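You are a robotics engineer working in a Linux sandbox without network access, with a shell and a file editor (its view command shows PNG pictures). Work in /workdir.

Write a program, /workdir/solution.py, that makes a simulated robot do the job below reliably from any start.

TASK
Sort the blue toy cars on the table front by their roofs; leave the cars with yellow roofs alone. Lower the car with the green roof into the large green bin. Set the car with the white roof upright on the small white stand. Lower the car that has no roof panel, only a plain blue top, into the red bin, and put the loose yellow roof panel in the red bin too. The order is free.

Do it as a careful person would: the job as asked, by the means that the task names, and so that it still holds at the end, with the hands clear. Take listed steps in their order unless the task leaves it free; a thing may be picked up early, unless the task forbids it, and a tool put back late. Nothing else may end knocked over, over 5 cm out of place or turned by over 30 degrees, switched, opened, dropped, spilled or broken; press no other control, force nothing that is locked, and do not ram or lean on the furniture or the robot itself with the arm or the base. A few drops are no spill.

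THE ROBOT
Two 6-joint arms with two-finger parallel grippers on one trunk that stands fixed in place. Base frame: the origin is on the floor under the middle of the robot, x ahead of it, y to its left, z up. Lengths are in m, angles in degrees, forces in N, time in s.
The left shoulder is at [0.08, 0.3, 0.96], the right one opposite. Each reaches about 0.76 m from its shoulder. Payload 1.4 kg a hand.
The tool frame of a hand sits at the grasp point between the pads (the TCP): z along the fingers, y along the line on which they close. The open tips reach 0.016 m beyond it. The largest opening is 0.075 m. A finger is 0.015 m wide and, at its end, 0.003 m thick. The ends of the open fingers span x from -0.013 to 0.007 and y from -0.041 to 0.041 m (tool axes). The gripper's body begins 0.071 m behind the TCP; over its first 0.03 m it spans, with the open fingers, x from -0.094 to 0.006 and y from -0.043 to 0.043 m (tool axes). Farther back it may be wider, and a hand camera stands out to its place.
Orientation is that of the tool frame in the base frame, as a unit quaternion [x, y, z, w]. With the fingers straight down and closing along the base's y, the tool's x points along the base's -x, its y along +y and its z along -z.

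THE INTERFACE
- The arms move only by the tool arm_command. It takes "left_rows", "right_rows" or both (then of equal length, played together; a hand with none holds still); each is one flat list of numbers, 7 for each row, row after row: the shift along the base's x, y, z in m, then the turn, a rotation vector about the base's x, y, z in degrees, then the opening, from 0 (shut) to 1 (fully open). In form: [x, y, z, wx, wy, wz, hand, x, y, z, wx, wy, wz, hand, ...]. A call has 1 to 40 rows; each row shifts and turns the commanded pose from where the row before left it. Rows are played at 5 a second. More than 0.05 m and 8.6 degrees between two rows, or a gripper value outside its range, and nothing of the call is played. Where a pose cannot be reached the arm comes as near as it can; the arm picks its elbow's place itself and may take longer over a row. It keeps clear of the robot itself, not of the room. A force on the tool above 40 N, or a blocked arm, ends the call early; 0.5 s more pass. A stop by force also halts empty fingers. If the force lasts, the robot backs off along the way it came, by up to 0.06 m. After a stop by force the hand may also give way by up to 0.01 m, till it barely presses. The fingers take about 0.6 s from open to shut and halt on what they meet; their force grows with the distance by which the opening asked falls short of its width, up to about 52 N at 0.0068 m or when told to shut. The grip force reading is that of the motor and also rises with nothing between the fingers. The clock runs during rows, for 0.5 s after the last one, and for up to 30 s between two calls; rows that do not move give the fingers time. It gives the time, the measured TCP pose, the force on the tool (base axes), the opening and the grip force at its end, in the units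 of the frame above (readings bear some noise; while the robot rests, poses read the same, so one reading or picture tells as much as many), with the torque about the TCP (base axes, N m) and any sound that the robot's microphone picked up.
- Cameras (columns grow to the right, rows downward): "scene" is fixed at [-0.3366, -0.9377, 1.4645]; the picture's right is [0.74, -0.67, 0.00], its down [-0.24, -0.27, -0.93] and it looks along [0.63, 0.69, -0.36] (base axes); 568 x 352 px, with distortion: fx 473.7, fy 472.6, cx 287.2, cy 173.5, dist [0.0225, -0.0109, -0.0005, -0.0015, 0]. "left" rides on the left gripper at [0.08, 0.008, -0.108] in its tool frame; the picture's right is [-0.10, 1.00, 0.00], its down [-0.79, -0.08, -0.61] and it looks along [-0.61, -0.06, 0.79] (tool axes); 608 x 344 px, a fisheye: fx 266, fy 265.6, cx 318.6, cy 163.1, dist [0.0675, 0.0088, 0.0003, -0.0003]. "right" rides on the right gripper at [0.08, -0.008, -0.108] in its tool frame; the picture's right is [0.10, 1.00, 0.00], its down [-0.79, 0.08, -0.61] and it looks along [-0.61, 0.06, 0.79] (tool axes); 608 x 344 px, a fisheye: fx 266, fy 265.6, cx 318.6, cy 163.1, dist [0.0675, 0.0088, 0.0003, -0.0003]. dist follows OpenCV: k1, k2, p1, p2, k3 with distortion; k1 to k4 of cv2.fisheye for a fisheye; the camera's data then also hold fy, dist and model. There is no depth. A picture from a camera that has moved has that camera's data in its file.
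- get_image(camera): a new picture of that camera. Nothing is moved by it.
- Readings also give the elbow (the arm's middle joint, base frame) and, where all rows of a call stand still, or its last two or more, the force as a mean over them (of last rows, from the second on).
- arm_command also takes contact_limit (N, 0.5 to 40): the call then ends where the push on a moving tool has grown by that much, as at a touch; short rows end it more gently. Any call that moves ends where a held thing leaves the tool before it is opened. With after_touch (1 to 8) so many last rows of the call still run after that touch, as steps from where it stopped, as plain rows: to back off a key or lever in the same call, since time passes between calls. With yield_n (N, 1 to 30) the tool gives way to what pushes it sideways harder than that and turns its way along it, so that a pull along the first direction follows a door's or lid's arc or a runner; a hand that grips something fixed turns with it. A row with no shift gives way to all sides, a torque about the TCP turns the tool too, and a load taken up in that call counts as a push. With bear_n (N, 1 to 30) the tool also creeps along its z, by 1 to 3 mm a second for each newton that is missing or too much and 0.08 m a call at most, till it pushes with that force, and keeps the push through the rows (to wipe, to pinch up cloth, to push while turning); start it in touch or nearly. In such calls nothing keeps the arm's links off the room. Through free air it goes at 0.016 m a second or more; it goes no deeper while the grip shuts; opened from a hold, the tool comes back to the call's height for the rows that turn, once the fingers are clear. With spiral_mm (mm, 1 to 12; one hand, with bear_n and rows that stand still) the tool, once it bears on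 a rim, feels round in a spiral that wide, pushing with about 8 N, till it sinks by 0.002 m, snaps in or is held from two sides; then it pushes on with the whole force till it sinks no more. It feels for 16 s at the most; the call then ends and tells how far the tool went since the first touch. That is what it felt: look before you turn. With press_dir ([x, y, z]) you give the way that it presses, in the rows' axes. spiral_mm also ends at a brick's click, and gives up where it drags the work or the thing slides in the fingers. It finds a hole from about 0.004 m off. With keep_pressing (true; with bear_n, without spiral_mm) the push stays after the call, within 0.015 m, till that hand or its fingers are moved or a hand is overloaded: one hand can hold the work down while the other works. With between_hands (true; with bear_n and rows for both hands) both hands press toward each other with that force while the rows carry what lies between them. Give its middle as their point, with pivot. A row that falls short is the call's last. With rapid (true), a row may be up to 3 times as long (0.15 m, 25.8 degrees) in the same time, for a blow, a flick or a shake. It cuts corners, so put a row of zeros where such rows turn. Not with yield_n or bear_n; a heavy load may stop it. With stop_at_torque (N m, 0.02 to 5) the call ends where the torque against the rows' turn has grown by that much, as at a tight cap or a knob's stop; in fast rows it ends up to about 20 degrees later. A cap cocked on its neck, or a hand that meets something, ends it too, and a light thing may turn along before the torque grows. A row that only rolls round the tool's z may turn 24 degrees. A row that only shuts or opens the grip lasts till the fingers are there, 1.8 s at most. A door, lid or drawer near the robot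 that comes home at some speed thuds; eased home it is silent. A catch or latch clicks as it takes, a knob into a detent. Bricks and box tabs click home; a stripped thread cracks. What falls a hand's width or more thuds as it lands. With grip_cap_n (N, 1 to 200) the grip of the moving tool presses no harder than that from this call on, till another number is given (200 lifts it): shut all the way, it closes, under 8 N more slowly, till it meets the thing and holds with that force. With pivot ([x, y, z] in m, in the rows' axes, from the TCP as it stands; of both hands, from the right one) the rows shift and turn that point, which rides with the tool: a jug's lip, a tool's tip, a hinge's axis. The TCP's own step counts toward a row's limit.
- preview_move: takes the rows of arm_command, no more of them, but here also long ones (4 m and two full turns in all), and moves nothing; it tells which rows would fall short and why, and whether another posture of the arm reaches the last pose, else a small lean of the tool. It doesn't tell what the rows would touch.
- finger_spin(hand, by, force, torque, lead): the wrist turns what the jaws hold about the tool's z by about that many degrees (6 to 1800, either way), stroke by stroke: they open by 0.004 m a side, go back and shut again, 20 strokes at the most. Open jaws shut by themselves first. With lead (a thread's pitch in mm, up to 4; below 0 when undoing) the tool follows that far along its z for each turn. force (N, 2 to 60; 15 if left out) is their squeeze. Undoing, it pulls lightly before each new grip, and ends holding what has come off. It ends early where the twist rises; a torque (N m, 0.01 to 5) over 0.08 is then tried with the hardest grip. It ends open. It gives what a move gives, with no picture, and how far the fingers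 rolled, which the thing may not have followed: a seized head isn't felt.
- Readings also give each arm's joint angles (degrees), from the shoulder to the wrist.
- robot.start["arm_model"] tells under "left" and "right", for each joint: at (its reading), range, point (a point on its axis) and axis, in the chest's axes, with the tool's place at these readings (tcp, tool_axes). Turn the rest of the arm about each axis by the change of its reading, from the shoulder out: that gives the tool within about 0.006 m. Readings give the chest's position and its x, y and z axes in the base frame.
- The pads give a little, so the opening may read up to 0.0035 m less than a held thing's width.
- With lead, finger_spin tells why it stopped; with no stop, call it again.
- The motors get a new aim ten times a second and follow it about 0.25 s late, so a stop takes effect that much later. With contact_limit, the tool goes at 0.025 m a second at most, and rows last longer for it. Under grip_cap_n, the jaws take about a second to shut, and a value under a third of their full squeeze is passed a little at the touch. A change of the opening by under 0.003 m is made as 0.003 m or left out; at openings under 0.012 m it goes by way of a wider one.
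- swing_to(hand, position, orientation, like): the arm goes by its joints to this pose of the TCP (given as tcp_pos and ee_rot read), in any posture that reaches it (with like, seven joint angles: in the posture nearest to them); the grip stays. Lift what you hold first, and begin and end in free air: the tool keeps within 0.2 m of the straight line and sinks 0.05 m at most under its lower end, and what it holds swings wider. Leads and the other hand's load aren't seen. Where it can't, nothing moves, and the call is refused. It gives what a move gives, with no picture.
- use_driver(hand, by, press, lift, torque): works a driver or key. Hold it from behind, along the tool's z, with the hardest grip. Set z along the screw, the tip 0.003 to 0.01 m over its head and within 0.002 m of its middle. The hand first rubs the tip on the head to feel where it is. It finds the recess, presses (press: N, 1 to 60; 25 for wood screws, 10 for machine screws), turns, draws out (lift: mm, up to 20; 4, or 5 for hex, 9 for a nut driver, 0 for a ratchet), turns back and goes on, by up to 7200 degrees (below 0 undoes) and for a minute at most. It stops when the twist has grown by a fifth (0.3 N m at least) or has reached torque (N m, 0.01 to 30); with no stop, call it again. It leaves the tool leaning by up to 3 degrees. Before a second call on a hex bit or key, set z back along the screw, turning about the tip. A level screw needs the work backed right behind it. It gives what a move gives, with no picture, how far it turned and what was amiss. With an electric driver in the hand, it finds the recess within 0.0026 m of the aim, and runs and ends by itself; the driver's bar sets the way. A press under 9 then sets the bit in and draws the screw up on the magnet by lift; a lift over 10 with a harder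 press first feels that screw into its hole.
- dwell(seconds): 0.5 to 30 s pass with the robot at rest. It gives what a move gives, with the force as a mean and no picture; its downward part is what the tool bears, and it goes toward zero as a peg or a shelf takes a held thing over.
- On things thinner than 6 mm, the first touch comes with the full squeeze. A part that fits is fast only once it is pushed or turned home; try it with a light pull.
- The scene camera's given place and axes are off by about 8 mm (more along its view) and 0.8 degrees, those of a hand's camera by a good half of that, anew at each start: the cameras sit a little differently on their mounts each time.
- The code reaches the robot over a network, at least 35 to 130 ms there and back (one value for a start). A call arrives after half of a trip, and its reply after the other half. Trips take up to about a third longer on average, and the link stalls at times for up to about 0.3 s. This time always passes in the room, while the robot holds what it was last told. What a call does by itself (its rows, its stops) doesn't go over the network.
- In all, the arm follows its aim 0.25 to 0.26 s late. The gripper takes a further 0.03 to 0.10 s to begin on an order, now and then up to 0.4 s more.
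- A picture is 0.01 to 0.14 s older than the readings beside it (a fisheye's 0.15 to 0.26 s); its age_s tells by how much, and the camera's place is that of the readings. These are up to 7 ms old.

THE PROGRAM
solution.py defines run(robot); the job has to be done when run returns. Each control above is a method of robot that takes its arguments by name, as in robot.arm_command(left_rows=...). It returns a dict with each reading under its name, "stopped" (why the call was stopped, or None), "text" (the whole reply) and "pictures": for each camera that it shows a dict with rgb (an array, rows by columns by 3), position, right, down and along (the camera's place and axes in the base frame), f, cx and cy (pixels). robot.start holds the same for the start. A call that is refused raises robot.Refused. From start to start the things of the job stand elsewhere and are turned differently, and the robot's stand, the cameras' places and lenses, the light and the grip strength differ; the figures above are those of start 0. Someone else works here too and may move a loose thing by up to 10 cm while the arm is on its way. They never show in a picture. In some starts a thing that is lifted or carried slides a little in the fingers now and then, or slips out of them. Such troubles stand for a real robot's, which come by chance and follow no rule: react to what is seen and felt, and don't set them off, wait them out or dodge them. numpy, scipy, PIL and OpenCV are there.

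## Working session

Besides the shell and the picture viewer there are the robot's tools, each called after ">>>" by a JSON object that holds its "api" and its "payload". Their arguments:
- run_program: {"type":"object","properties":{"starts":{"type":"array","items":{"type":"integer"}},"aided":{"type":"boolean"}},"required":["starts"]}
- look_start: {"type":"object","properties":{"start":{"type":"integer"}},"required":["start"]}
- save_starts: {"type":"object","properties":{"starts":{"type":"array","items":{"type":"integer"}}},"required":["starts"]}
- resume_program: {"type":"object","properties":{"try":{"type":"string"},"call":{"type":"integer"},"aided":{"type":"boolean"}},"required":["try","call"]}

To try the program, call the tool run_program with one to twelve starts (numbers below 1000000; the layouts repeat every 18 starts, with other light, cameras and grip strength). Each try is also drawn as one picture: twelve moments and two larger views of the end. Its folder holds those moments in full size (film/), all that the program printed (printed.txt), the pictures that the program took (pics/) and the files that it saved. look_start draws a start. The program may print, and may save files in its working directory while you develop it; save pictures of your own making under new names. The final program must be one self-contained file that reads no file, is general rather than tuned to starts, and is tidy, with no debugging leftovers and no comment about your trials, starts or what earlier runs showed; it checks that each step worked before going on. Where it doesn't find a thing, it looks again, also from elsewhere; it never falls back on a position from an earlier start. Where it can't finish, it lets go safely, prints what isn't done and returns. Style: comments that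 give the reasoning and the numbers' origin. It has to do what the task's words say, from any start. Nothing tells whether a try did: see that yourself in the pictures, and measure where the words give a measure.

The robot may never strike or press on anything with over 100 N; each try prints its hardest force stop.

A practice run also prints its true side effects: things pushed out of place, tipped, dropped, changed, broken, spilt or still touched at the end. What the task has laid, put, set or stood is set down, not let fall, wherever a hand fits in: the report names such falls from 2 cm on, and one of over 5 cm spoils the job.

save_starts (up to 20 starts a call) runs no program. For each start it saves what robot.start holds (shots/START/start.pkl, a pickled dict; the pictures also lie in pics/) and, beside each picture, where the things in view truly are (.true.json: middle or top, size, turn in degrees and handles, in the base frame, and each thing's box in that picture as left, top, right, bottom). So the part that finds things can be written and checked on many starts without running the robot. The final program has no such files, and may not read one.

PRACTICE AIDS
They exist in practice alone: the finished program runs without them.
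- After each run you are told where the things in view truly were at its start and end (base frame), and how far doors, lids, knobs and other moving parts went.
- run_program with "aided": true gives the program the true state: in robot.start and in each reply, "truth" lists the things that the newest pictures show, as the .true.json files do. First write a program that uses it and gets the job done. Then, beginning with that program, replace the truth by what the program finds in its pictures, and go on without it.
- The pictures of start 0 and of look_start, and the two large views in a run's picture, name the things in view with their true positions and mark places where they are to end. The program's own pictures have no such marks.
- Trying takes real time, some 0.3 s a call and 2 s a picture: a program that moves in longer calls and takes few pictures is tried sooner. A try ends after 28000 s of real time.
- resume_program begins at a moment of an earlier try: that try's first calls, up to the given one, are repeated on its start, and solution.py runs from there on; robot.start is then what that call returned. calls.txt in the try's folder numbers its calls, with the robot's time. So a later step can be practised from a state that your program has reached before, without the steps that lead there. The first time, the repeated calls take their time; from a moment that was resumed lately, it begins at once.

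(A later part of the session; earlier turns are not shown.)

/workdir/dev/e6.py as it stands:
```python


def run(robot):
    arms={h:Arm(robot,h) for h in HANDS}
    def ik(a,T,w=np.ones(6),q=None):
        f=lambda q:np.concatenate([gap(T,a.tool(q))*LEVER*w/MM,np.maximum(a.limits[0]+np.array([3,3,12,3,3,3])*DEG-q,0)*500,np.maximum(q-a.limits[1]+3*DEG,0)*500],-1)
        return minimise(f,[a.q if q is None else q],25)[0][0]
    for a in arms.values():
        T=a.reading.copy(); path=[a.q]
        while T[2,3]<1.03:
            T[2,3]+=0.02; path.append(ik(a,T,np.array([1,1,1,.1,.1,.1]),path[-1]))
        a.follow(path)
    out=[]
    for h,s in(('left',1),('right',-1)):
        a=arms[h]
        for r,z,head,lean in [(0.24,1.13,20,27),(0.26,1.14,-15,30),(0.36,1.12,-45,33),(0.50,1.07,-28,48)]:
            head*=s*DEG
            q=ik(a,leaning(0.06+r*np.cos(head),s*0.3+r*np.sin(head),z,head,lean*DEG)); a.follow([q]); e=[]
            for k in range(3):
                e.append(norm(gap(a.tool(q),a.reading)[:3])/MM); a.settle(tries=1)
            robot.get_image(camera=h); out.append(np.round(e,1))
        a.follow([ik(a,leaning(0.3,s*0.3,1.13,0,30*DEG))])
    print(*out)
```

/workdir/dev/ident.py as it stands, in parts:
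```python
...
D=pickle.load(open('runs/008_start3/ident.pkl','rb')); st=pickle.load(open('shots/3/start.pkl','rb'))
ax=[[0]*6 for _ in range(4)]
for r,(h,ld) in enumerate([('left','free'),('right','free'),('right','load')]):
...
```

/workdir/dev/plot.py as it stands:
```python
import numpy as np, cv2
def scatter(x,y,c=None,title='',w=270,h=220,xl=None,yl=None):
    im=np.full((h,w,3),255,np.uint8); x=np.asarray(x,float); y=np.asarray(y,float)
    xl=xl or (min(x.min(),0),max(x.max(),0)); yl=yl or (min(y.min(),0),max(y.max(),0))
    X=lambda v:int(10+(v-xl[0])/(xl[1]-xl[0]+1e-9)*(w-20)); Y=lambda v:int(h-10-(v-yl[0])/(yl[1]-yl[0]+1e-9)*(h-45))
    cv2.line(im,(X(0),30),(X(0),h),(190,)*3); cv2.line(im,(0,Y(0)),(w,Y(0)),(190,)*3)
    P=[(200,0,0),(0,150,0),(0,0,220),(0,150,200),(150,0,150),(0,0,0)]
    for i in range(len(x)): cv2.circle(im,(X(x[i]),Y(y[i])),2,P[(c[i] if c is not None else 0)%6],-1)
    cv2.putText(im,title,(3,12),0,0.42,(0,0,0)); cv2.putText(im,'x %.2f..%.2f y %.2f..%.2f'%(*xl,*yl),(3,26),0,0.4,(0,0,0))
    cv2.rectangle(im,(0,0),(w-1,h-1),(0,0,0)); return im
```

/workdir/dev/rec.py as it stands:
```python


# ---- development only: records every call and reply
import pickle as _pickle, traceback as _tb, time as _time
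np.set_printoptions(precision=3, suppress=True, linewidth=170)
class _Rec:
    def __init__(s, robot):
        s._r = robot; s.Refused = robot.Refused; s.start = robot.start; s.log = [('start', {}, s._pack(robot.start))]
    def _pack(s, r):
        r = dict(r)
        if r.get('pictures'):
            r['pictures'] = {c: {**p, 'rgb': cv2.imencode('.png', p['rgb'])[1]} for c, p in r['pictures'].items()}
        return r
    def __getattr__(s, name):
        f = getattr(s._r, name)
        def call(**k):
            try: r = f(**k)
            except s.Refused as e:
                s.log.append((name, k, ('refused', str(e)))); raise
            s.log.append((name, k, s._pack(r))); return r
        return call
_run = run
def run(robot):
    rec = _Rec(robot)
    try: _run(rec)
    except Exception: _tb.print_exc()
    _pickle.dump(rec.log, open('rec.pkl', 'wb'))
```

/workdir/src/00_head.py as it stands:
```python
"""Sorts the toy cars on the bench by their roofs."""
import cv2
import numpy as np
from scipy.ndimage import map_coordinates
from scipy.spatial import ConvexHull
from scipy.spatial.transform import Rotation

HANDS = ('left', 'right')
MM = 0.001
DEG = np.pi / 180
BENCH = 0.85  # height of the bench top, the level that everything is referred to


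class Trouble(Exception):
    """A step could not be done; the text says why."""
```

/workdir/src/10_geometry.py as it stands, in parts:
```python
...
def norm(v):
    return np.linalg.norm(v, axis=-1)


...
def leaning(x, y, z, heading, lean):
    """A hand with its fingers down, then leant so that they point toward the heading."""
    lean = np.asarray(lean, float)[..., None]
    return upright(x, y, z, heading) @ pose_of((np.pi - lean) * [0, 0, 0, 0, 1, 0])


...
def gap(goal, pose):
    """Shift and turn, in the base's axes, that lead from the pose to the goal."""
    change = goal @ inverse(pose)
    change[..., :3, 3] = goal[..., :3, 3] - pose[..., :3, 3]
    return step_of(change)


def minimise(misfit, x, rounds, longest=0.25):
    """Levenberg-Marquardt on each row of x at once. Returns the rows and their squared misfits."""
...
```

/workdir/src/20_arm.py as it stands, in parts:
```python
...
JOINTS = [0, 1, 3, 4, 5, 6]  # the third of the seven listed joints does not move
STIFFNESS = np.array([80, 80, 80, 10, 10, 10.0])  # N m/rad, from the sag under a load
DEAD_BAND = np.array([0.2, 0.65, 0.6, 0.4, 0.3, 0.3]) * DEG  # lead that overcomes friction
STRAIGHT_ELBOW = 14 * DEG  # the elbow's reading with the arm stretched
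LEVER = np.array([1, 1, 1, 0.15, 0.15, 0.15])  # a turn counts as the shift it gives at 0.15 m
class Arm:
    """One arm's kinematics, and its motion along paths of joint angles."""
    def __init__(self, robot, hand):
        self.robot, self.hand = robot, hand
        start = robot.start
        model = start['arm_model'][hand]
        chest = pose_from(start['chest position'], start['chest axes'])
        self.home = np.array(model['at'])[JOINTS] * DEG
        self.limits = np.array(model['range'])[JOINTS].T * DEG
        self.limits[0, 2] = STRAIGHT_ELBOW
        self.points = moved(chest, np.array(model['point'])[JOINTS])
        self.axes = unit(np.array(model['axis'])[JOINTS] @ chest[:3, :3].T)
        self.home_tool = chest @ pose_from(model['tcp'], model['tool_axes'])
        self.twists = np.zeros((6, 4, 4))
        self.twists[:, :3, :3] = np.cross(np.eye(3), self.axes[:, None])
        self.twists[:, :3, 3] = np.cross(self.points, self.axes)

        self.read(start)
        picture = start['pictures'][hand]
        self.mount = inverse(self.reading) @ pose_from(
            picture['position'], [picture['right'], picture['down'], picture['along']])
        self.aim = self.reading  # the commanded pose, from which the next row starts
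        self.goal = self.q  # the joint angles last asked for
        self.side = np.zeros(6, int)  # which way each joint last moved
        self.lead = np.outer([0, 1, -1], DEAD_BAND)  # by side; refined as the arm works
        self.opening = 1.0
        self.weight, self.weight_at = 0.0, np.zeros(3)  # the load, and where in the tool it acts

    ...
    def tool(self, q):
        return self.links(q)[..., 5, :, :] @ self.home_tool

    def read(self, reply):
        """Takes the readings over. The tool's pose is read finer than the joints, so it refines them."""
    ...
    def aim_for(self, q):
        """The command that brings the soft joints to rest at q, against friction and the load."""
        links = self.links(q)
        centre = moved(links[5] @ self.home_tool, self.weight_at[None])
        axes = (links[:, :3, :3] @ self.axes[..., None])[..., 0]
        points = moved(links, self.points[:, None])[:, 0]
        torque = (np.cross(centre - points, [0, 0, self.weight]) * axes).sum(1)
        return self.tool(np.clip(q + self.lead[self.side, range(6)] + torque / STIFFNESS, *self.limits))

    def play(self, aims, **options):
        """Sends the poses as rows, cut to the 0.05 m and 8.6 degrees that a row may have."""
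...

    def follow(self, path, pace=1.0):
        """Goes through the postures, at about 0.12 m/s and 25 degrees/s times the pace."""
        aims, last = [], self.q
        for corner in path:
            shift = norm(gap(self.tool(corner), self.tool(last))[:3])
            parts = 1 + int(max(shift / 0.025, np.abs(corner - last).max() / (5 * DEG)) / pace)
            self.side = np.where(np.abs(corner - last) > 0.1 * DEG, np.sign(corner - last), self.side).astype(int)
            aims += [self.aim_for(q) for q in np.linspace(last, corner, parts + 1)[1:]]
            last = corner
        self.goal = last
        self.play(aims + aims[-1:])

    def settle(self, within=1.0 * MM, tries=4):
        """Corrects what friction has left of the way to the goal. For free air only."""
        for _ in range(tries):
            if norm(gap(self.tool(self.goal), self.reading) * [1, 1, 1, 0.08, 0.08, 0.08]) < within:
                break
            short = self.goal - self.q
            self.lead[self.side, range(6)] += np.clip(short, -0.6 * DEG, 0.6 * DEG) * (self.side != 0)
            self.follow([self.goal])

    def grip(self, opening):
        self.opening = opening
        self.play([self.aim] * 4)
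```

>>> {"api": "run_program", "payload": {"starts": [8,1], "aided": true}}

```text
start 8: the program ran to its end; ended at 54 s after 44 calls; force stops 0; side effects: none; picture: runs/009_start8/film.png
truly, at the start (base frame, m): toy car middle [0.475, -0.145, 0.885], turned -90.0 degrees; good parts bin middle [0.506, -0.297, 0.912], turned -90.0 degrees; toy car middle [0.475, -0.47, 0.885], turned -90.0 degrees; car stand top [0.687, -0.008, 0.888], turned -35.0 degrees; toy car middle [0.483, 0.137, 0.885], turned -92.0 degrees; reject bin middle [0.472, 0.352, 0.912], turned -13.0 degrees; car roof middle [0.488, 0.01, 0.853], turned -90.0 degrees; front left wheel middle [0.426, -0.182, 0.867], turned to 0.0 degrees (shut 0.0, open 360.0); car roof middle [0.492, -0.145, 0.911], turned -90.0 degrees; car roof middle [0.492, -0.47, 0.911], turned -90.0 degrees; rear right wheel middle [0.526, -0.108, 0.867], turned to 0.0 degrees (shut 0.0, open 360.0); front right wheel middle [0.426, -0.108, 0.867], turned to 0.0 degrees (shut 0.0, open 360.0); parts tray middle [0.632, -0.45, 0.862], turned -92.0 degrees; rear left wheel middle [0.526, -0.507, 0.867], turned to 0.0 degrees (shut 0.0, open 360.0); front left wheel middle [0.426, -0.507, 0.867], turned to 0.0 degrees (shut 0.0, open 360.0); start button middle [0.719, -0.285, 0.887], slid to -0.0 (shut 0.0, open 0.003)
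truly, at the end (base frame, m): toy car middle [0.475, -0.145, 0.885], turned -90.0 degrees; good parts bin middle [0.506, -0.297, 0.912], turned -90.0 degrees; toy car middle [0.475, -0.47, 0.885], turned -90.0 degrees; car stand top [0.687, -0.008, 0.888], turned -35.0 degrees; toy car middle [0.483, 0.137, 0.885], turned -92.0 degrees; reject bin middle [0.472, 0.352, 0.912], turned -13.0 degrees; car roof middle [0.488, 0.01, 0.853], turned -90.0 degrees; front left wheel middle [0.426, -0.182, 0.867], turned to 0.0 degrees (shut 0.0, open 360.0); bonnet screw middle [0.442, -0.145, 0.893], turned -90.0 degrees; front right wheel middle [0.426, -0.433, 0.867], turned to 0.0 degrees (shut 0.0, open 360.0); car roof middle [0.492, -0.145, 0.911], turned -90.0 degrees; roof screw middle [0.499, -0.145, 0.912], turned -90.0 degrees; car roof middle [0.492, -0.47, 0.911], turned -90.0 degrees; roof screw middle [0.507, 0.136, 0.912], turned -92.0 degrees; front right wheel middle [0.426, -0.108, 0.867], turned to 0.0 degrees (shut 0.0, open 360.0); front left wheel middle [0.433, 0.102, 0.867], turned to 0.3 degrees (shut 0.0, open 360.0)
truly, parts that move: front left wheel turns from 0 (shut) to 360 (open) degrees: 0 at the start, 0 to 0 on the way, 0 at the end; rear right wheel turns from 0 (shut) to 360 (open) degrees: 0 at the start, 0 to 0.3 on the way, 0 at the end; front right wheel turns from 0 (shut) to 360 (open) degrees: 0 at the start, 0 to 0 on the way, 0 at the end; rear left wheel turns from 0 (shut) to 360 (open) degrees: 0 at the start, 0 to 0.3 on the way, 0.3 at the end; front left wheel turns from 0 (shut) to 360 (open) degrees: 0 at the start, 0 to 0 on the way, 0 at the end; start button slides from 0 (shut) to 3 (open) mm: -0 at the start,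 -0 to -0 on the way, -0 at the end; front left wheel turns from 0 (shut) to 360 (open) degrees: 0 at the start, 0 to 0 on the way, 0 at the end; stop button slides from 0 (shut) to 3 (open) mm: -0 at the start, -0 to -0 on the way, -0 at the end
[3.8 1.1 1.5] [2.1 1.8 4. ] [2.9 2.4 1.5] [3.7 3.3 1.6] [4.4 2.4 1.6] [1.2 2.9 0.9] [2.7 1.9 1.4] [5.3 2.4 2.5]

start 1: the program ran to its end; ended at 52 s after 39 calls; force stops 0; side effects: none; picture: runs/009_start1/film.png
truly, at the start (base frame, m): toy car middle [0.575, -0.095, 0.885], turned -90.0 degrees; good parts bin middle [0.604, -0.255, 0.912], turned 90.0 degrees; toy car middle [0.575, -0.42, 0.885], turned -90.0 degrees; car stand top [0.787, 0.042, 0.888], turned -35.0 degrees; toy car middle [0.561, 0.118, 0.888], turned -24.0 degrees; reject bin middle [0.682, 0.392, 0.912], turned 44.0 degrees; car roof middle [0.588, 0.06, 0.853], turned -90.0 degrees; rear right wheel middle [0.548, 0.179, 0.867], turned to -4.7 degrees (shut 0.0, open 360.0); roof screw middle [0.572, 0.142, 0.914], turned -24.0 degrees; front right wheel middle [0.507, 0.088, 0.873], turned to -0.7 degrees (shut 0.0, open 360.0); bonnet screw middle [0.548, 0.089, 0.899], turned -24.0 degrees; rear left wheel middle [0.615, 0.149, 0.867], turned to -0.9 degrees (shut 0.0, open 360.0); front left wheel middle [0.526, -0.457, 0.867], turned to 0.0 degrees (shut 0.0, open 360.0); front left wheel middle [0.574, 0.058, 0.873], turned to 11.6 degrees (shut 0.0, open 360.0); bonnet screw middle [0.542, -0.095, 0.893], turned -90.0 degrees; car roof middle [0.592, -0.42, 0.911], turned -90.0 degrees
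truly, at the end (base frame, m): toy car middle [0.575, -0.095, 0.885], turned -90.0 degrees; good parts bin middle [0.604, -0.255, 0.912], turned 90.0 degrees; toy car middle [0.575, -0.42, 0.885], turned -90.0 degrees; car stand top [0.787, 0.042, 0.888], turned -35.0 degrees; toy car middle [0.561, 0.118, 0.888], turned -24.0 degrees; reject bin middle [0.682, 0.392, 0.912], turned 44.0 degrees; car roof middle [0.588, 0.06, 0.853], turned -90.0 degrees; front right wheel middle [0.526, -0.383, 0.867], turned to 0.0 degrees (shut 0.0, open 360.0); roof screw middle [0.572, 0.142, 0.914], turned -24.0 degrees; rear right wheel middle [0.548, 0.179, 0.867], turned to -4.7 degrees (shut 0.0, open 360.0); front left wheel middle [0.526, -0.457, 0.867], turned to 0.0 degrees (shut 0.0, open 360.0); car roof middle [0.592, -0.42, 0.911], turned -90.0 degrees; front left wheel middle [0.526, -0.132, 0.867], turned to 0.0 degrees (shut 0.0, open 360.0); roof screw middle [0.599, -0.42, 0.912], turned -90.0 degrees; front right wheel middle [0.507, 0.088, 0.873], turned to -0.7 degrees (shut 0.0, open 360.0); bonnet screw middle [0.542, -0.095, 0.893], turned -90.0 degrees
truly, parts that move: rear right wheel turns from 0 (shut) to 360 (open) degrees: -4.7 at the start, -4.7 to 0 on the way, -4.7 at the end; front right wheel turns from 0 (shut) to 360 (open) degrees: -0.7 at the start, -0.7 to 0 on the way, -0.7 at the end; rear left wheel turns from 0 (shut) to 360 (open) degrees: -0.9 at the start, -0.9 to 0 on the way, 0 at the end; front left wheel turns from 0 (shut) to 360 (open) degrees: 0 at the start, 0 to 0 on the way, 0 at the end; front left wheel turns from 0 (shut) to 360 (open) degrees: 11.6 at the start, 11.6 to 11.6 on the way, 11.6 at the end; front left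 wheel turns from 0 (shut) to 360 (open) degrees: 0 at the start, 0 to 11.6 on the way, 0 at the end; front left wheel turns from 0 (shut) to 360 (open) degrees: 0.1 at the start, 0.1 to 0.1 on the way, 0.1 at the end; front right wheel turns from 0 (shut) to 360 (open) degrees: -0.7 at the start, -0.7 to -0.7 on the way, -0.7 at the end
[2.5 2.7 2.6] [1.4 1.  1.4] [2.5 2.5 0.9] [3.8 0.8 0.8] [0.9 2.6 5.1] [1.7 2.  1.6] [2.2 0.9 0.9] [4.6 2.5 1.5]
```

```bash
cd /workdir; cat > dev/lib.py <<'E'
import sys,pickle,glob,types,os
sys.path.insert(0,'/workdir/dev')
def source(upto='99'):
    return ''.join(open(f).read() for f in sorted(glob.glob('/workdir/src/*.py')) if os.path.basename(f)[:2]<=upto)
open('/tmp/sol_%d.py'%os.getpid(),'w').write(source())
exec(compile(source(),'/tmp/sol_%d.py'%os.getpid(),'exec'))
np.set_printoptions(precision=2,suppress=True,linewidth=190)
def load(d):
    log=pickle.load(open((d if '/' in d else 'runs/'+d)+'/rec.pkl','rb'))
    for n,k,r in log:
        if isinstance(r,dict):
            for p in (r.get('pictures') or {}).values(): p['rgb']=cv2.imdecode(p['rgb'],1)
    return log
class Refused(Exception): pass
def fake(start): return types.SimpleNamespace(start=start,Refused=Refused)
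E
cat > /tmp/t.py <<'E'
import sys; sys.path.insert(0,'dev')
from lib import *
log=load('009_start1'); arms={h:Arm(fake(log[0][2]),h) for h in HANDS}
for n,k,r in log[1:]:
    if n!='arm_command': continue
    h=list(k)[0][:-5]; a=arms[h]; rows=np.reshape(k[h+'_rows'],(-1,7)); q0=a.q
    for w in rows:
        a.aim=a.aim.copy(); a.aim[:3,3]+=w[:3]; a.aim[:3,:3]=Rotation.from_rotvec(w[3:6]*DEG).as_matrix()@a.aim[:3,:3]
    a.read(r); qc=minimise(lambda q:gap(a.aim,a.tool(q))*LEVER/MM,[a.q],10)[0][0]
    if h=='right': print(len(rows),'cmd-q',(qc-a.q)/DEG,'moved',np.clip((a.q-q0)/DEG,-9,9),'rough',(a.q/DEG-np.array(r[h+'_joint angles'])[JOINTS]).round(1))
print(log[5][2]['text'][:1500])
E
python /tmp/t.py
```

```text
10 cmd-q [-0.14 -0.46 -0.18  0.11 -0.01 -0.01] moved [ 0.14 -8.02 -9.    9.    0.01  0.04] rough [-0.1 -0.  -0.   0.1 -0.   0.1]
6 cmd-q [-0.38  0.14 -1.58  0.46 -0.27 -0.14] moved [-9.   -9.   -7.14 -1.47  0.9   0.64] rough [-0.  -0.   0.   0.1 -0.   0. ]
2 cmd-q [-0.44  0.47 -1.02  0.81 -0.57 -0.44] moved [-0.11  0.97 -1.15  0.45 -0.3  -0.29] rough [-0.   0.  -0.1  0.1  0.1  0. ]
2 cmd-q [-0.25  0.01 -0.42  0.77 -0.22 -0.19] moved [-0.26 -0.23  1.19  0.45 -0.62 -0.4 ] rough [-0.  -0.1  0.1  0.   0.  -0.1]
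2 cmd-q [-0.02 -0.07 -0.61  0.43 -0.12 -0.05] moved [ 0.41  0.14 -1.43  0.3   0.2   0.17] rough [ 0.   0.1 -0.2  0.1  0.   0. ]
8 cmd-q [ 0.46  0.42 -0.59 -0.18  0.45  0.4 ] moved [ 9.    2.34 -3.5  -1.85 -0.56 -0.44] rough [ 0.1 -0.  -0.1  0.1 -0.  -0. ]
2 cmd-q [ 0.28  0.12  0.01 -0.17  0.45  0.3 ] moved [ 0.43  0.25  0.42 -0.39  0.6   0.63] rough [-0.  -0.1 -0.1 -0.  -0.   0.1]
2 cmd-q [-0.19 -0.1  -0.11 -0.04  0.09  0.09] moved [-0.23 -0.19  0.13 -0.12  0.47  0.12] rough [ 0.1 -0.  -0.  -0.   0.1  0.1]
2 cmd-q [-0.13 -0.19 -0.51  0.2  -0.3  -0.02] moved [ 0.   -0.02 -0.2   0.69 -0.27 -0.37] rough [-0.  -0.1 -0.  -0.  -0.  -0.1]
9 cmd-q [ 0.14  0.12 -0.38 -0.37  0.07 -0.03] moved [ 9.    9.   -8.14 -9.   -0.37  0.29] rough [-0.   0.2 -0.4  0.3  0.   0. ]
2 cmd-q [-0.11  0.29 -0.21 -0.23  0.12 -0.06] moved [-0.23 -0.16  0.31 -0.47  0.26 -0.24] rough [ 0.   0.  -0.1  0.1 -0.  -0. ]
9 cmd-q [-0.13  0.72 -0.28 -0.11  0.05  0.01] moved [-9.    9.    3.99 -9.    0.06  0.08] rough [ 0.   0.  -0.1  0.   0.  -0. ]
2 cmd-q [-0.08  0.67 -0.51  0.46  0.01  0.02] moved [ 0.02  0.64 -0.04  0.57 -0.    0.02] rough [-0.  -0.  -0.  -0.1 -0.1 -0. ]
2 cmd-q [-0.13  0.54 -0.55 -0.18 -0.13  0.01] moved [ 0.09  0.08 -0.09 -0.24  0.1   0.01] rough [ 0.1 -0.  -0.  -0.   0.   0. ]
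2 cmd-q [-0.17 -0.2  -0.51 -0.23 -0.09  0.02] moved [-0.   -0.03 -0.07 -0.01  0.02 -0.01] rough [ 0.1  0.  -0.1  0.1  0.1 -0. ]
14 cmd-q [-0.34  0.02 -0.48  0.8  -0.42 -0.3 ] moved [-9.   -9.    9.    9.    0.32  0.32] rough [ 0.1 -0.  -0.1  0.   0.1  0. ]
time: 9.6
left_tcp_pos: [0.2855, 0.3805, 1.1321]
left_ee_rot: [-0.166, 0.958, 0.039, 0.231]
left_wrist_force: [-0.6, 0.5, -2.1]
left_wrist_torque: [-0.01, -0.04, -0.03]
left_gripper_width: 0.0749
left_gripper_force: 0.0
left_joint angles: [-19.8, -12.1, 0.0, 80.0, 85.0, 89.7, -0.1]
left_elbow: [0.0269, 0.2878, 1.218]
right_tcp_pos: [0.3054, -0.2979, 1.0466]
right_ee_rot: [-0.004, 0.999, 0.003, 0.054]
right_wrist_force: [2.0, 0.6, -0.3]
right_wrist_torque: [0.03, 0.0, 0.01]
right_gripper_width: 0.0749
right_gripper_force: 0.0
right_joint angles: [0.3, -0.1, 0.0, 88.6, 85.2, 89.7, -0.2]
right_elbow: [0.0801, -0.3, 1.2241]
left joints allow a turn about the tool's z of: [130.0, -130.0]
chest position: [0.0001, 0.0, 0.9597]
chest axes: [[1.0, 0.0, 0.0], [0.0, 1.0, 0.0], [0.0, 0.0, 1.0]]
```

```bash
cd /workdir; cat > dev/e7.py <<'E'


def run(robot):
    a=Arm(robot,'right'); D=[]
    def ik(a,T,w=np.ones(6),q=None):
        f=lambda q:np.concatenate([gap(T,a.tool(q))*LEVER*w/MM,np.maximum(a.limits[0]+np.array([3,3,12,3,3,3])*DEG-q,0)*500,np.maximum(q-a.limits[1]+3*DEG,0)*500],-1)
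        return minimise(f,[a.q if q is None else q],25)[0][0]
    q=ik(a,leaning(0.55,-0.15,1.06,0.2,45*DEG)); a.follow([q])
    qc=q.copy()
    for d in [0]*2+[0.15]*18+[-0.15]*26+[0.15]*14:
        qc=qc+d*DEG; a.play([a.tool(qc)]); D.append((qc/DEG-q/DEG,a.q/DEG-q/DEG))
    for d,n in [(3,6),(0,1),(-3,6),(0,1),(3,2),(0,1),(-3,2),(0,1),(3,12),(0,1),(-3,12),(0,1),(10,4),(0,1),(-10,4),(0,1)]:
        q1=qc+d*DEG; a.play([a.tool(x) for x in np.linspace(qc,q1,n+1)[1:]]); qc=q1; print(d,n,(qc-a.q)/DEG)
    _pickle.dump(D,open('d.pkl','wb'))
    r=robot.swing_to(hand='right',position=a.reading[:3,3].tolist(),orientation=Rotation.from_matrix(a.reading[:3,:3]).as_quat().tolist()); p=a.reading; a.read(r); print(gap(p,a.reading)*1000, r['time'], r['stopped'])
E
cat src/00_head.py src/10_geometry.py src/20_arm.py dev/e7.py dev/rec.py > solution.py
```

```text
(no output)
```

>>> {"api": "run_program", "payload": {"starts": [0], "aided": true}}

```text
start 0: the program ran to its end; ended at 73 s after 78 calls; force stops 0; side effects: none; picture: runs/010_start0/film.png
truly, at the start (base frame, m): toy car middle [0.475, -0.095, 0.885], turned -90.0 degrees; good parts bin middle [0.505, -0.25, 0.912], turned -90.0 degrees; toy car middle [0.475, -0.42, 0.885], turned -90.0 degrees; car stand top [0.687, 0.042, 0.888], turned -35.0 degrees; toy car middle [0.508, 0.109, 0.885], turned -114.0 degrees; reject bin middle [0.487, 0.335, 0.912], turned -81.0 degrees; car roof middle [0.492, 0.057, 0.853], turned -91.0 degrees; front left wheel middle [0.426, -0.457, 0.867], turned to 0.0 degrees (shut 0.0, open 360.0); car roof middle [0.492, -0.42, 0.911], turned -90.0 degrees; front left wheel middle [0.448, 0.096, 0.867], turned to 40.8 degrees (shut 0.0,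 open 360.0); rear left wheel middle [0.526, -0.457, 0.867], turned to 0.0 degrees (shut 0.0, open 360.0); front left wheel middle [0.473, 0.575, 0.878], turned to 0.1 degrees (shut 0.0, open 360.0); rear left wheel middle [0.539, 0.054, 0.867], turned to 12.1 degrees (shut 0.0, open 360.0); car roof middle [0.532, 0.611, 0.933], turned -90.0 degrees; toy car middle [0.519, 0.612, 0.904], turned -90.0 degrees; rear left wheel middle [0.572, 0.574, 0.894], turned to 0.1 degrees (shut 0.0, open 360.0)
truly, at the end (base frame, m): toy car middle [0.475, -0.095, 0.885], turned -90.0 degrees; good parts bin middle [0.508, -0.25, 0.912], turned -91.0 degrees; toy car middle [0.475, -0.42, 0.885], turned -90.0 degrees; car stand top [0.687, 0.042, 0.888], turned -35.0 degrees; toy car middle [0.508, 0.109, 0.885], turned -114.0 degrees; reject bin middle [0.487, 0.335, 0.912], turned -81.0 degrees; car roof middle [0.492, 0.057, 0.853], turned -91.0 degrees; roof screw middle [0.499, -0.095, 0.912], turned -90.0 degrees; car roof middle [0.492, -0.095, 0.911], turned -90.0 degrees; rear left wheel middle [0.526, -0.132, 0.867], turned to 0.0 degrees (shut 0.0, open 360.0); bonnet screw middle [0.442, -0.095, 0.893], turned -90.0 degrees; rear right wheel middle [0.526, -0.058, 0.867], turned to 0.0 degrees (shut 0.0, open 360.0); front left wheel middle [0.426, -0.132, 0.867], turned to 0.0 degrees (shut 0.0, open 360.0); front right wheel middle [0.426, -0.058, 0.867], turned to 0.0 degrees (shut 0.0, open 360.0); start button middle [0.719, -0.235, 0.887], slid to -0.0 (shut 0.0, open 0.003); rear left wheel middle [0.539, 0.054, 0.867], turned to 12.1 degrees (shut 0.0, open 360.0)
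truly, parts that move: front left wheel turns from 0 (shut) to 360 (open) degrees: 0 at the start, 0 to 0 on the way, 0 at the end; front left wheel turns from 0 (shut) to 360 (open) degrees: 40.8 at the start, 40.8 to 40.8 on the way, 40.8 at the end; rear left wheel turns from 0 (shut) to 360 (open) degrees: 0 at the start, 0 to 0 on the way, 0 at the end; front left wheel turns from 0 (shut) to 360 (open) degrees: 0.1 at the start, 0.1 to 0.1 on the way, 0.1 at the end; rear left wheel turns from 0 (shut) to 360 (open) degrees: 12.1 at the start, 12.1 to 12.1 on the way, 12.1 at the end; rear left wheel turns from 0 (shut) to 360 (open) degrees: 0.1 at the start, 0.1 to 0.1 on the way, 0.1 at the end; rear right wheel turns from 0 (shut) to 360 (open) degrees: 0 at the start, 0 to 0 on the way, 0 at the end; front left wheel turns from 0 (shut) to 360 (open) degrees: 0 at the start, 0 to 0 on the way, 0 at the end
3 6 [ 0.192  0.594 -0.521  0.401  0.064  0.303]
0 1 [ 0.162  0.598 -0.505  0.38   0.048  0.28 ]
-3 6 [-0.19  -0.737 -0.586 -0.374 -0.12  -0.216]
0 1 [-0.182 -0.683 -0.606 -0.157 -0.162 -0.169]
3 2 [0.23  0.732 0.174 0.563 0.312 0.378]
0 1 [0.266 0.777 0.107 0.606 0.433 0.376]
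-3 2 [-0.088 -1.17  -0.226 -0.629  0.009 -0.193]
0 1 [-0.072 -1.183 -0.208 -0.631  0.018 -0.184]
3 12 [0.252 0.547 0.28  0.098 0.329 0.326]
0 1 [0.252 0.54  0.252 0.123 0.329 0.325]
-3 12 [-0.29  -0.832 -0.281 -0.338 -0.34  -0.213]
0 1 [-0.299 -0.755 -0.387 -0.223 -0.366 -0.207]
10 4 [ 0.929  5.926  3.957  9.336 -8.229  4.264]
0 1 [ 0.828  5.71   4.194  9.098 -8.559  4.217]
-10 4 [-0.204 -0.687 -0.115 -0.772 -0.629 -0.158]
0 1 [-0.204 -0.686 -0.138 -0.753 -0.628 -0.154]
[-0.5   -0.8    0.3   -1.218  0.566 -2.745] 72.5 None
```

```bash
cd /workdir; python - <<'E'
import sys; sys.path.insert(0,'dev')
from plot import *; import pickle
D=np.array(pickle.load(open('runs/010_start0/d.pkl','rb'))); c=[0]*20+[1]*26+[2]*14
ims=[scatter(D[:,0,j],D[:,1,j],c,'J%d'%(j+1),w=420,h=420,xl=(-1.5,3),yl=(-1.5,3)) for j in range(6)]
cv2.imwrite('v/a.png',np.vstack([np.hstack(ims[:3]),np.hstack(ims[3:])]))
E
```

```text
(no output)
```

View /workdir/v/a.png

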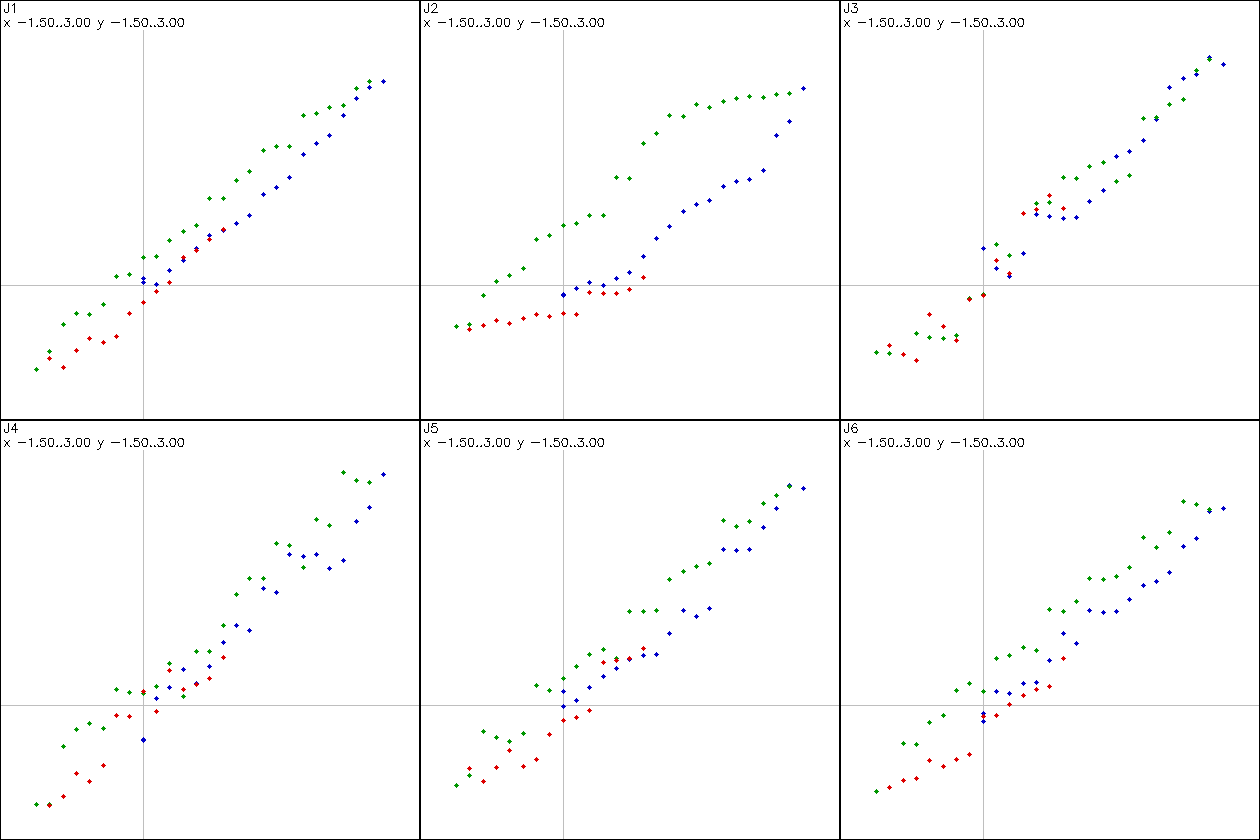

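```bash
cd /workdir; python - <<'E'
import sys; sys.path.insert(0,'dev')
from lib import *
from plot import *
D=np.array(pickle.load(open('runs/010_start0/d.pkl','rb'))); c=[0]*20+[1]*26+[2]*14
log=load('010_start0'); Q=np.array([np.array(r['right_joint angles'])[JOINTS] for n,k,r in log[2:62]]); Q-=Q[0]
ims=[scatter(D[:,0,j],Q[:,j],c,'J%d'%(j+1),w=420,h=320,xl=(-1.5,3),yl=(-1.5,3)) for j in range(6)]
cv2.imwrite('v/a.png',np.vstack([np.hstack(ims[:3]),np.hstack(ims[3:])]))
a=Arm(fake(log[0][2]),'right'); E=[]
for n,k,r in log[2:62]:
    a.read(r); E.append(gap(a.reading,a.tool(np.array(r['right_joint angles'])[JOINTS]*DEG))/[MM,MM,MM,DEG,DEG,DEG])
print(np.mean(E,0),np.std(E,0))
E
```

```text
[-0.16  0.18 -0.09 -0.01  0.02  0.01] [0.15 0.26 0.33 0.05 0.07 0.06]
```

View /workdir/v/a.png

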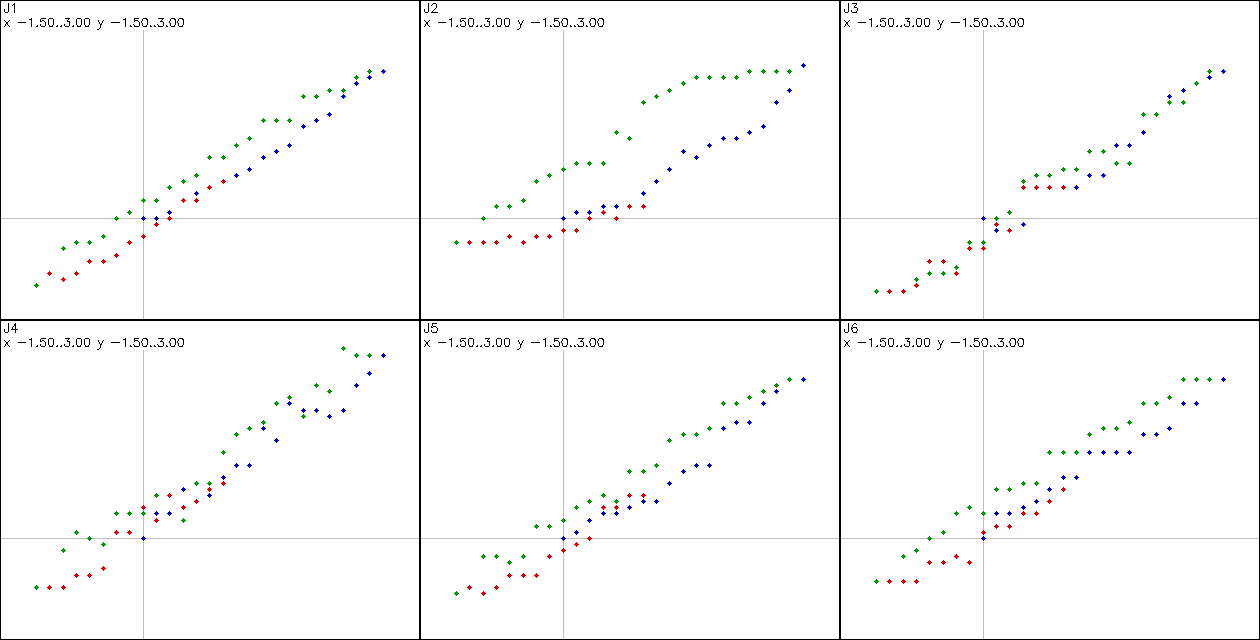

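```bash
cd /workdir; python - <<'E'
s=open('src/20_arm.py').read()
s=s.replace("np.array([0.2, 0.65, 0.6, 0.4, 0.3, 0.3]) * DEG","np.array([0.18, 0.62, 0.2, 0.22, 0.2, 0.2]) * DEG")
a=s.index("    def follow("); b=s.index("    def grip(")
s=s[:a]+'''    def follow(self, path, pace=1.0):
        """Goes through the postures, at about 0.12 m/s and 25 degrees/s times the pace."""
        aims, last = [], self.q
        for corner in path:
            shift = norm(gap(self.tool(corner), self.tool(last))[:3])
            parts = 1 + int(max(shift / 0.025, np.abs(corner - last).max() / (5 * DEG)) / pace)
            self.side = np.where(np.abs(corner - last) > 0.15 * DEG, np.sign(corner - last), self.side)
            aims += [self.aim_for(q) for q in np.linspace(last, corner, parts + 1)[1:]]
            last = corner
        self.goal = last
        self.play(aims + aims[-1:])

    def settle(self, within=1.2 * MM, tries=4):
        """Corrects what friction has left of the way to the goal. For free air only."""
        goal = self.tool(self.goal)
        for _ in range(tries):
            if norm(gap(goal, self.reading) * [1, 1, 1, 0.05, 0.05, 0.05]) < within:
                break
            # Joints that would have to turn back through their dead band are used sparingly.
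            def misfit(q):
                back = (q - self.q) * self.side < 0
                return np.concatenate([gap(goal, self.tool(q)) * [1, 1, 1, 0.05, 0.05, 0.05] / (0.5 * MM),
                                       (q - self.q) * (1 + back * DEAD_BAND / (0.15 * DEG)) / DEG], -1)
            short = minimise(misfit, [self.goal], 4)[0][0] - self.q
            turn_back = short * self.side < -0.1 * DEG
            self.side = np.where(turn_back, -self.side, self.side)
            self.trim += np.clip(self.q + short - self.goal, -DEG, DEG) + np.clip(self.goal - self.q, -DEG, DEG)
            self.play([self.aim_for(self.goal)] * 2)

'''+s[b:]
s=s.replace("""        self.side = np.zeros(6, int)  # which way each joint last moved
        self.lead = np.outer([0, 1, -1], DEAD_BAND)  # by side; refined as the arm works
""","""        self.side = np.zeros(6)  # which way each joint last moved
        self.trim = np.zeros(6)  # what the last corrections added to the command
""").replace("q + self.lead[self.side, range(6)] + torque","q + self.side * DEAD_BAND + self.trim + torque")
s=s.replace("self.trim += np.clip(self.q + short - self.goal, -DEG, DEG) + np.clip(self.goal - self.q, -DEG, DEG)","self.trim += np.clip(short, -DEG, DEG)")
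s=s.replace("            aims += [self.aim_for(q)","            self.trim *= np.exp(-np.abs(corner - last).max() / (15 * DEG))\n            aims += [self.aim_for(q)")
open('src/20_arm.py','w').write(s)
s=open('dev/e6.py').read().replace("range(3)","range(4)")
open('dev/e6.py','w').write(s)
E
cat src/00_head.py src/10_geometry.py src/20_arm.py dev/e6.py dev/rec.py > solution.py
```

```text
(no output)
```

>>> {"api": "run_program", "payload": {"starts": [0,6,14], "aided": true}}

```text
start 0: the program ran to its end; ended at 48 s after 41 calls; force stops 0; side effects: none; picture: runs/011_start0/film.png
truly, at the start (base frame, m): toy car middle [0.475, -0.095, 0.885], turned -90.0 degrees; good parts bin middle [0.505, -0.25, 0.912], turned -90.0 degrees; toy car middle [0.475, -0.42, 0.885], turned -90.0 degrees; car stand top [0.687, 0.042, 0.888], turned -35.0 degrees; toy car middle [0.508, 0.109, 0.885], turned -114.0 degrees; reject bin middle [0.487, 0.335, 0.912], turned -81.0 degrees; car roof middle [0.492, 0.057, 0.853], turned -91.0 degrees; front left wheel middle [0.426, -0.457, 0.867], turned to 0.0 degrees (shut 0.0, open 360.0); car roof middle [0.492, -0.42, 0.911], turned -90.0 degrees; front left wheel middle [0.448, 0.096, 0.867], turned to 40.8 degrees (shut 0.0, open 360.0); rear left wheel middle [0.526, -0.457, 0.867], turned to 0.0 degrees (shut 0.0, open 360.0); front left wheel middle [0.473, 0.575, 0.878], turned to 0.1 degrees (shut 0.0, open 360.0); rear left wheel middle [0.539, 0.054, 0.867], turned to 12.1 degrees (shut 0.0, open 360.0); car roof middle [0.532, 0.611, 0.933], turned -90.0 degrees; toy car middle [0.519, 0.612, 0.904], turned -90.0 degrees; rear left wheel middle [0.572, 0.574, 0.894], turned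 to 0.1 degrees (shut 0.0, open 360.0)
truly, at the end (base frame, m): toy car middle [0.475, -0.095, 0.885], turned -90.0 degrees; good parts bin middle [0.505, -0.25, 0.912], turned -90.0 degrees; toy car middle [0.475, -0.42, 0.885], turned -90.0 degrees; car stand top [0.687, 0.042, 0.888], turned -35.0 degrees; toy car middle [0.508, 0.109, 0.885], turned -114.0 degrees; reject bin middle [0.487, 0.335, 0.912], turned -81.0 degrees; car roof middle [0.492, 0.057, 0.853], turned -91.0 degrees; front right wheel middle [0.426, -0.383, 0.867], turned to 0.0 degrees (shut 0.0, open 360.0); car roof middle [0.492, -0.42, 0.911], turned -90.0 degrees; front left wheel middle [0.426, -0.457, 0.867], turned to 0.0 degrees (shut 0.0, open 360.0); front left wheel middle [0.426, -0.132, 0.867], turned to 0.0 degrees (shut 0.0, open 360.0); bonnet screw middle [0.442, -0.095, 0.893], turned -90.0 degrees; bonnet screw middle [0.478, 0.123, 0.893], turned -114.0 degrees; car roof middle [0.492, -0.095, 0.911], turned -90.0 degrees; rear right wheel middle [0.526, -0.383, 0.867], turned to 0.0 degrees (shut 0.0, open 360.0); roof screw middle [0.499, -0.095, 0.912], turned -90.0 degrees
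truly, parts that move: front left wheel turns from 0 (shut) to 360 (open) degrees: 0 at the start, 0 to 0 on the way, 0 at the end; front left wheel turns from 0 (shut) to 360 (open) degrees: 40.8 at the start, 40.8 to 40.8 on the way, 40.8 at the end; rear left wheel turns from 0 (shut) to 360 (open) degrees: 0 at the start, 0 to 0 on the way, 0 at the end; front left wheel turns from 0 (shut) to 360 (open) degrees: 0.1 at the start, 0.1 to 0.1 on the way, 0.1 at the end; rear left wheel turns from 0 (shut) to 360 (open) degrees: 12.1 at the start, 12.1 to 12.1 on the way, 12.1 at the end; rear left wheel turns from 0 (shut) to 360 (open) degrees: 0.1 at the start, 0.1 to 0.1 on the way, 0.1 at the end; front left wheel turns from 0 (shut) to 360 (open) degrees: 0 at the start, 0 to 0 on the way, 0 at the end; rear left wheel turns from 0 (shut) to 360 (open) degrees: 0 at the start, 0 to 12.1 on the way, 0 at the end
[3.4 3.5 0.9 0.9] [4.4 3.1 1.  1. ] [2.4 3.4 2.5 1.8] [2.9 1.8 1.1 1.1] [2.3 1.1 0.6 0.6] [3.3 3.5 3.4 3.7] [1.6 0.9 0.9 0.9] [3.  1.5 2.8 1.4]

start 6: the program ran to its end; ended at 57 s after 48 calls; force stops 0; side effects: none; picture: runs/011_start6/film.png
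truly, at the start (base frame, m): toy car middle [0.425, -0.095, 0.885], turned -90.0 degrees; good parts bin middle [0.455, -0.25, 0.912], turned -90.0 degrees; toy car middle [0.425, -0.42, 0.885], turned -90.0 degrees; car stand top [0.637, 0.042, 0.888], turned -35.0 degrees; toy car middle [0.415, 0.104, 0.888], turned -25.0 degrees; reject bin middle [0.529, 0.346, 0.912], turned 69.0 degrees; car roof middle [0.437, 0.06, 0.853], turned -90.0 degrees; front left wheel middle [0.376, -0.457, 0.867], turned to 0.0 degrees (shut 0.0, open 360.0); rear right wheel middle [0.403, 0.165, 0.867], turned to 2.9 degrees (shut 0.0, open 360.0); car roof middle [0.442, -0.42, 0.911], turned -90.0 degrees; front right wheel middle [0.361, 0.075, 0.873], turned to 0.1 degrees (shut 0.0, open 360.0); rear left wheel middle [0.47, 0.134, 0.867], turned to -0.1 degrees (shut 0.0, open 360.0); rear left wheel middle [0.476, -0.457, 0.867], turned to 0.0 degrees (shut 0.0, open 360.0); front left wheel middle [0.427, 0.043, 0.873], turned to 6.9 degrees (shut 0.0, open 360.0); front left wheel middle [0.423, 0.575, 0.878], turned to 0.1 degrees (shut 0.0, open 360.0); bonnet screw middle [0.435, 0.612, 0.907], turned -90.0 degrees
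truly, at the end (base frame, m): toy car middle [0.425, -0.095, 0.885], turned -90.0 degrees; good parts bin middle [0.455, -0.25, 0.912], turned -90.0 degrees; toy car middle [0.425, -0.42, 0.885], turned -90.0 degrees; car stand top [0.637, 0.042, 0.888], turned -35.0 degrees; toy car middle [0.415, 0.104, 0.888], turned -25.0 degrees; reject bin middle [0.529, 0.346, 0.912], turned 69.0 degrees; car roof middle [0.437, 0.06, 0.853], turned -90.0 degrees; bonnet screw middle [0.392, -0.42, 0.893], turned -90.0 degrees; car roof middle [0.442, -0.42, 0.911], turned -90.0 degrees; front right wheel middle [0.376, -0.383, 0.867], turned to 0.0 degrees (shut 0.0, open 360.0); rear right wheel middle [0.403, 0.165, 0.867], turned to 2.9 degrees (shut 0.0, open 360.0); front left wheel middle [0.376, -0.457, 0.867], turned to 0.0 degrees (shut 0.0, open 360.0); front left wheel middle [0.376, -0.132, 0.867], turned to 0.0 degrees (shut 0.0, open 360.0); bonnet screw middle [0.392, -0.095, 0.893], turned -90.0 degrees; rear right wheel middle [0.476, -0.383, 0.867], turned to 0.0 degrees (shut 0.0, open 360.0); car roof middle [0.442, -0.095, 0.911], turned -90.0 degrees
truly, parts that move: front left wheel turns from 0 (shut) to 360 (open) degrees: 0 at the start, 0 to 0 on the way, 0 at the end; rear right wheel turns from 0 (shut) to 360 (open) degrees: 2.9 at the start, 0 to 2.9 on the way, 0 at the end; front right wheel turns from 0 (shut) to 360 (open) degrees: 0.1 at the start, 0 to 0.1 on the way, 0 at the end; rear left wheel turns from 0 (shut) to 360 (open) degrees: -0.1 at the start, -0.1 to -0.1 on the way, -0.1 at the end; rear left wheel turns from 0 (shut) to 360 (open) degrees: 0 at the start, 0 to 0 on the way, 0 at the end; front left wheel turns from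 0 (shut) to 360 (open) degrees: 6.9 at the start, 6.9 to 6.9 on the way, 6.9 at the end; front left wheel turns from 0 (shut) to 360 (open) degrees: 0.1 at the start, 0.1 to 0.1 on the way, 0.1 at the end; rear left wheel turns from 0 (shut) to 360 (open) degrees: 0 at the start, -0.1 to 0 on the way, 0 at the end
[3.9 2.3 1.4 2.7] [3.4 2.2 1.2 1.6] [2.6 0.8 0.8 0.8] [2.5 2.5 2.6 1.2] [2.1 1.3 1.1 0.9] [4.3 2.3 2.2 1.3] [1.8 2.6 1.8 4.7] [1.9 1.3 2.2 2. ]

start 14: the program ran to its end; ended at 46 s after 36 calls; force stops 0; side effects: none; picture: runs/011_start14/film.png
truly, at the start (base frame, m): toy car middle [0.525, -0.045, 0.885], turned -90.0 degrees; good parts bin middle [0.555, -0.2, 0.912], turned -90.0 degrees; toy car middle [0.525, -0.37, 0.885], turned -90.0 degrees; car stand top [0.737, 0.092, 0.888], turned -35.0 degrees; toy car middle [0.496, 0.145, 0.885], turned 141.0 degrees; reject bin middle [0.518, 0.412, 0.912], turned -7.0 degrees; car roof middle [0.538, 0.11, 0.853], turned -91.0 degrees; front right wheel middle [0.476, -0.333, 0.867], turned to 0.0 degrees (shut 0.0, open 360.0); front left wheel middle [0.476, -0.407, 0.867], turned to 0.0 degrees (shut 0.0, open 360.0); front left wheel middle [0.498, 0.207, 0.867], turned to -75.1 degrees (shut 0.0, open 360.0); rear left wheel middle [0.436, 0.129, 0.867], turned to -78.0 degrees (shut 0.0, open 360.0); car roof middle [0.542, -0.37, 0.911], turned -90.0 degrees; roof screw middle [0.481, 0.127, 0.912], turned 141.0 degrees; front left wheel middle [0.476, -0.082, 0.867], turned to 0.0 degrees (shut 0.0, open 360.0); front right wheel middle [0.556, 0.161, 0.867], turned to -51.3 degrees (shut 0.0, open 360.0); rear right wheel middle [0.493, 0.083, 0.867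], turned to -108.2 degrees (shut 0.0, open 360.0)
truly, at the end (base frame, m): toy car middle [0.525, -0.045, 0.885], turned -90.0 degrees; good parts bin middle [0.555, -0.2, 0.912], turned -90.0 degrees; toy car middle [0.525, -0.37, 0.885], turned -90.0 degrees; car stand top [0.737, 0.092, 0.888], turned -35.0 degrees; toy car middle [0.496, 0.145, 0.885], turned 141.0 degrees; reject bin middle [0.518, 0.412, 0.912], turned -7.0 degrees; car roof middle [0.538, 0.11, 0.853], turned -91.0 degrees; front right wheel middle [0.476, -0.333, 0.867], turned to 0.0 degrees (shut 0.0, open 360.0); roof screw middle [0.481, 0.127, 0.912], turned 141.0 degrees; car roof middle [0.542, -0.37, 0.911], turned -90.0 degrees; front left wheel middle [0.476, -0.407, 0.867], turned to 0.0 degrees (shut 0.0, open 360.0); bonnet screw middle [0.517, 0.171, 0.893], turned 141.0 degrees; front left wheel middle [0.476, -0.082, 0.867], turned to 0.0 degrees (shut 0.0, open 360.0); front right wheel middle [0.556, 0.161, 0.867], turned to -51.3 degrees (shut 0.0, open 360.0); rear left wheel middle [0.576, -0.407, 0.867], turned to 0.0 degrees (shut 0.0, open 360.0); bonnet screw middle [0.492, -0.045, 0.893], turned -90.0 degrees
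truly, parts that move: front right wheel turns from 0 (shut) to 360 (open) degrees: 0 at the start, 0 to 0 on the way, 0 at the end; front left wheel turns from 0 (shut) to 360 (open) degrees: 0 at the start, 0 to 0 on the way, 0 at the end; front left wheel turns from 0 (shut) to 360 (open) degrees: -75.1 at the start, -75.1 to -75.1 on the way, -75.1 at the end; rear left wheel turns from 0 (shut) to 360 (open) degrees: -78 at the start, -78 to 0 on the way, 0 at the end; front left wheel turns from 0 (shut) to 360 (open) degrees: 0 at the start, 0 to 0 on the way, 0 at the end; front right wheel turns from 0 (shut) to 360 (open) degrees: -51.3 at the start, -51.3 to -51.3 on the way, -51.3 at the end; rear right wheel turns from 0 (shut) to 360 (open) degrees: -108.2 at the start, -108.2 to 0 on the way, -108.2 at the end; front right wheel turns from 0 (shut) to 360 (open) degrees: 0 at the start, -51.3 to 0 on the way, -51.3 at the end
[2.3 0.7 0.7 0.7] [1.9 1.4 2.7 0.6] [4.  4.5 1.  1. ] [1. 1. 1. 1.] [2.5 1.3 1.2 6. ] [2.9 2.5 1.  1. ] [4.3 0.8 0.8 0.8] [4.  2.8 1.4 1.1]
```

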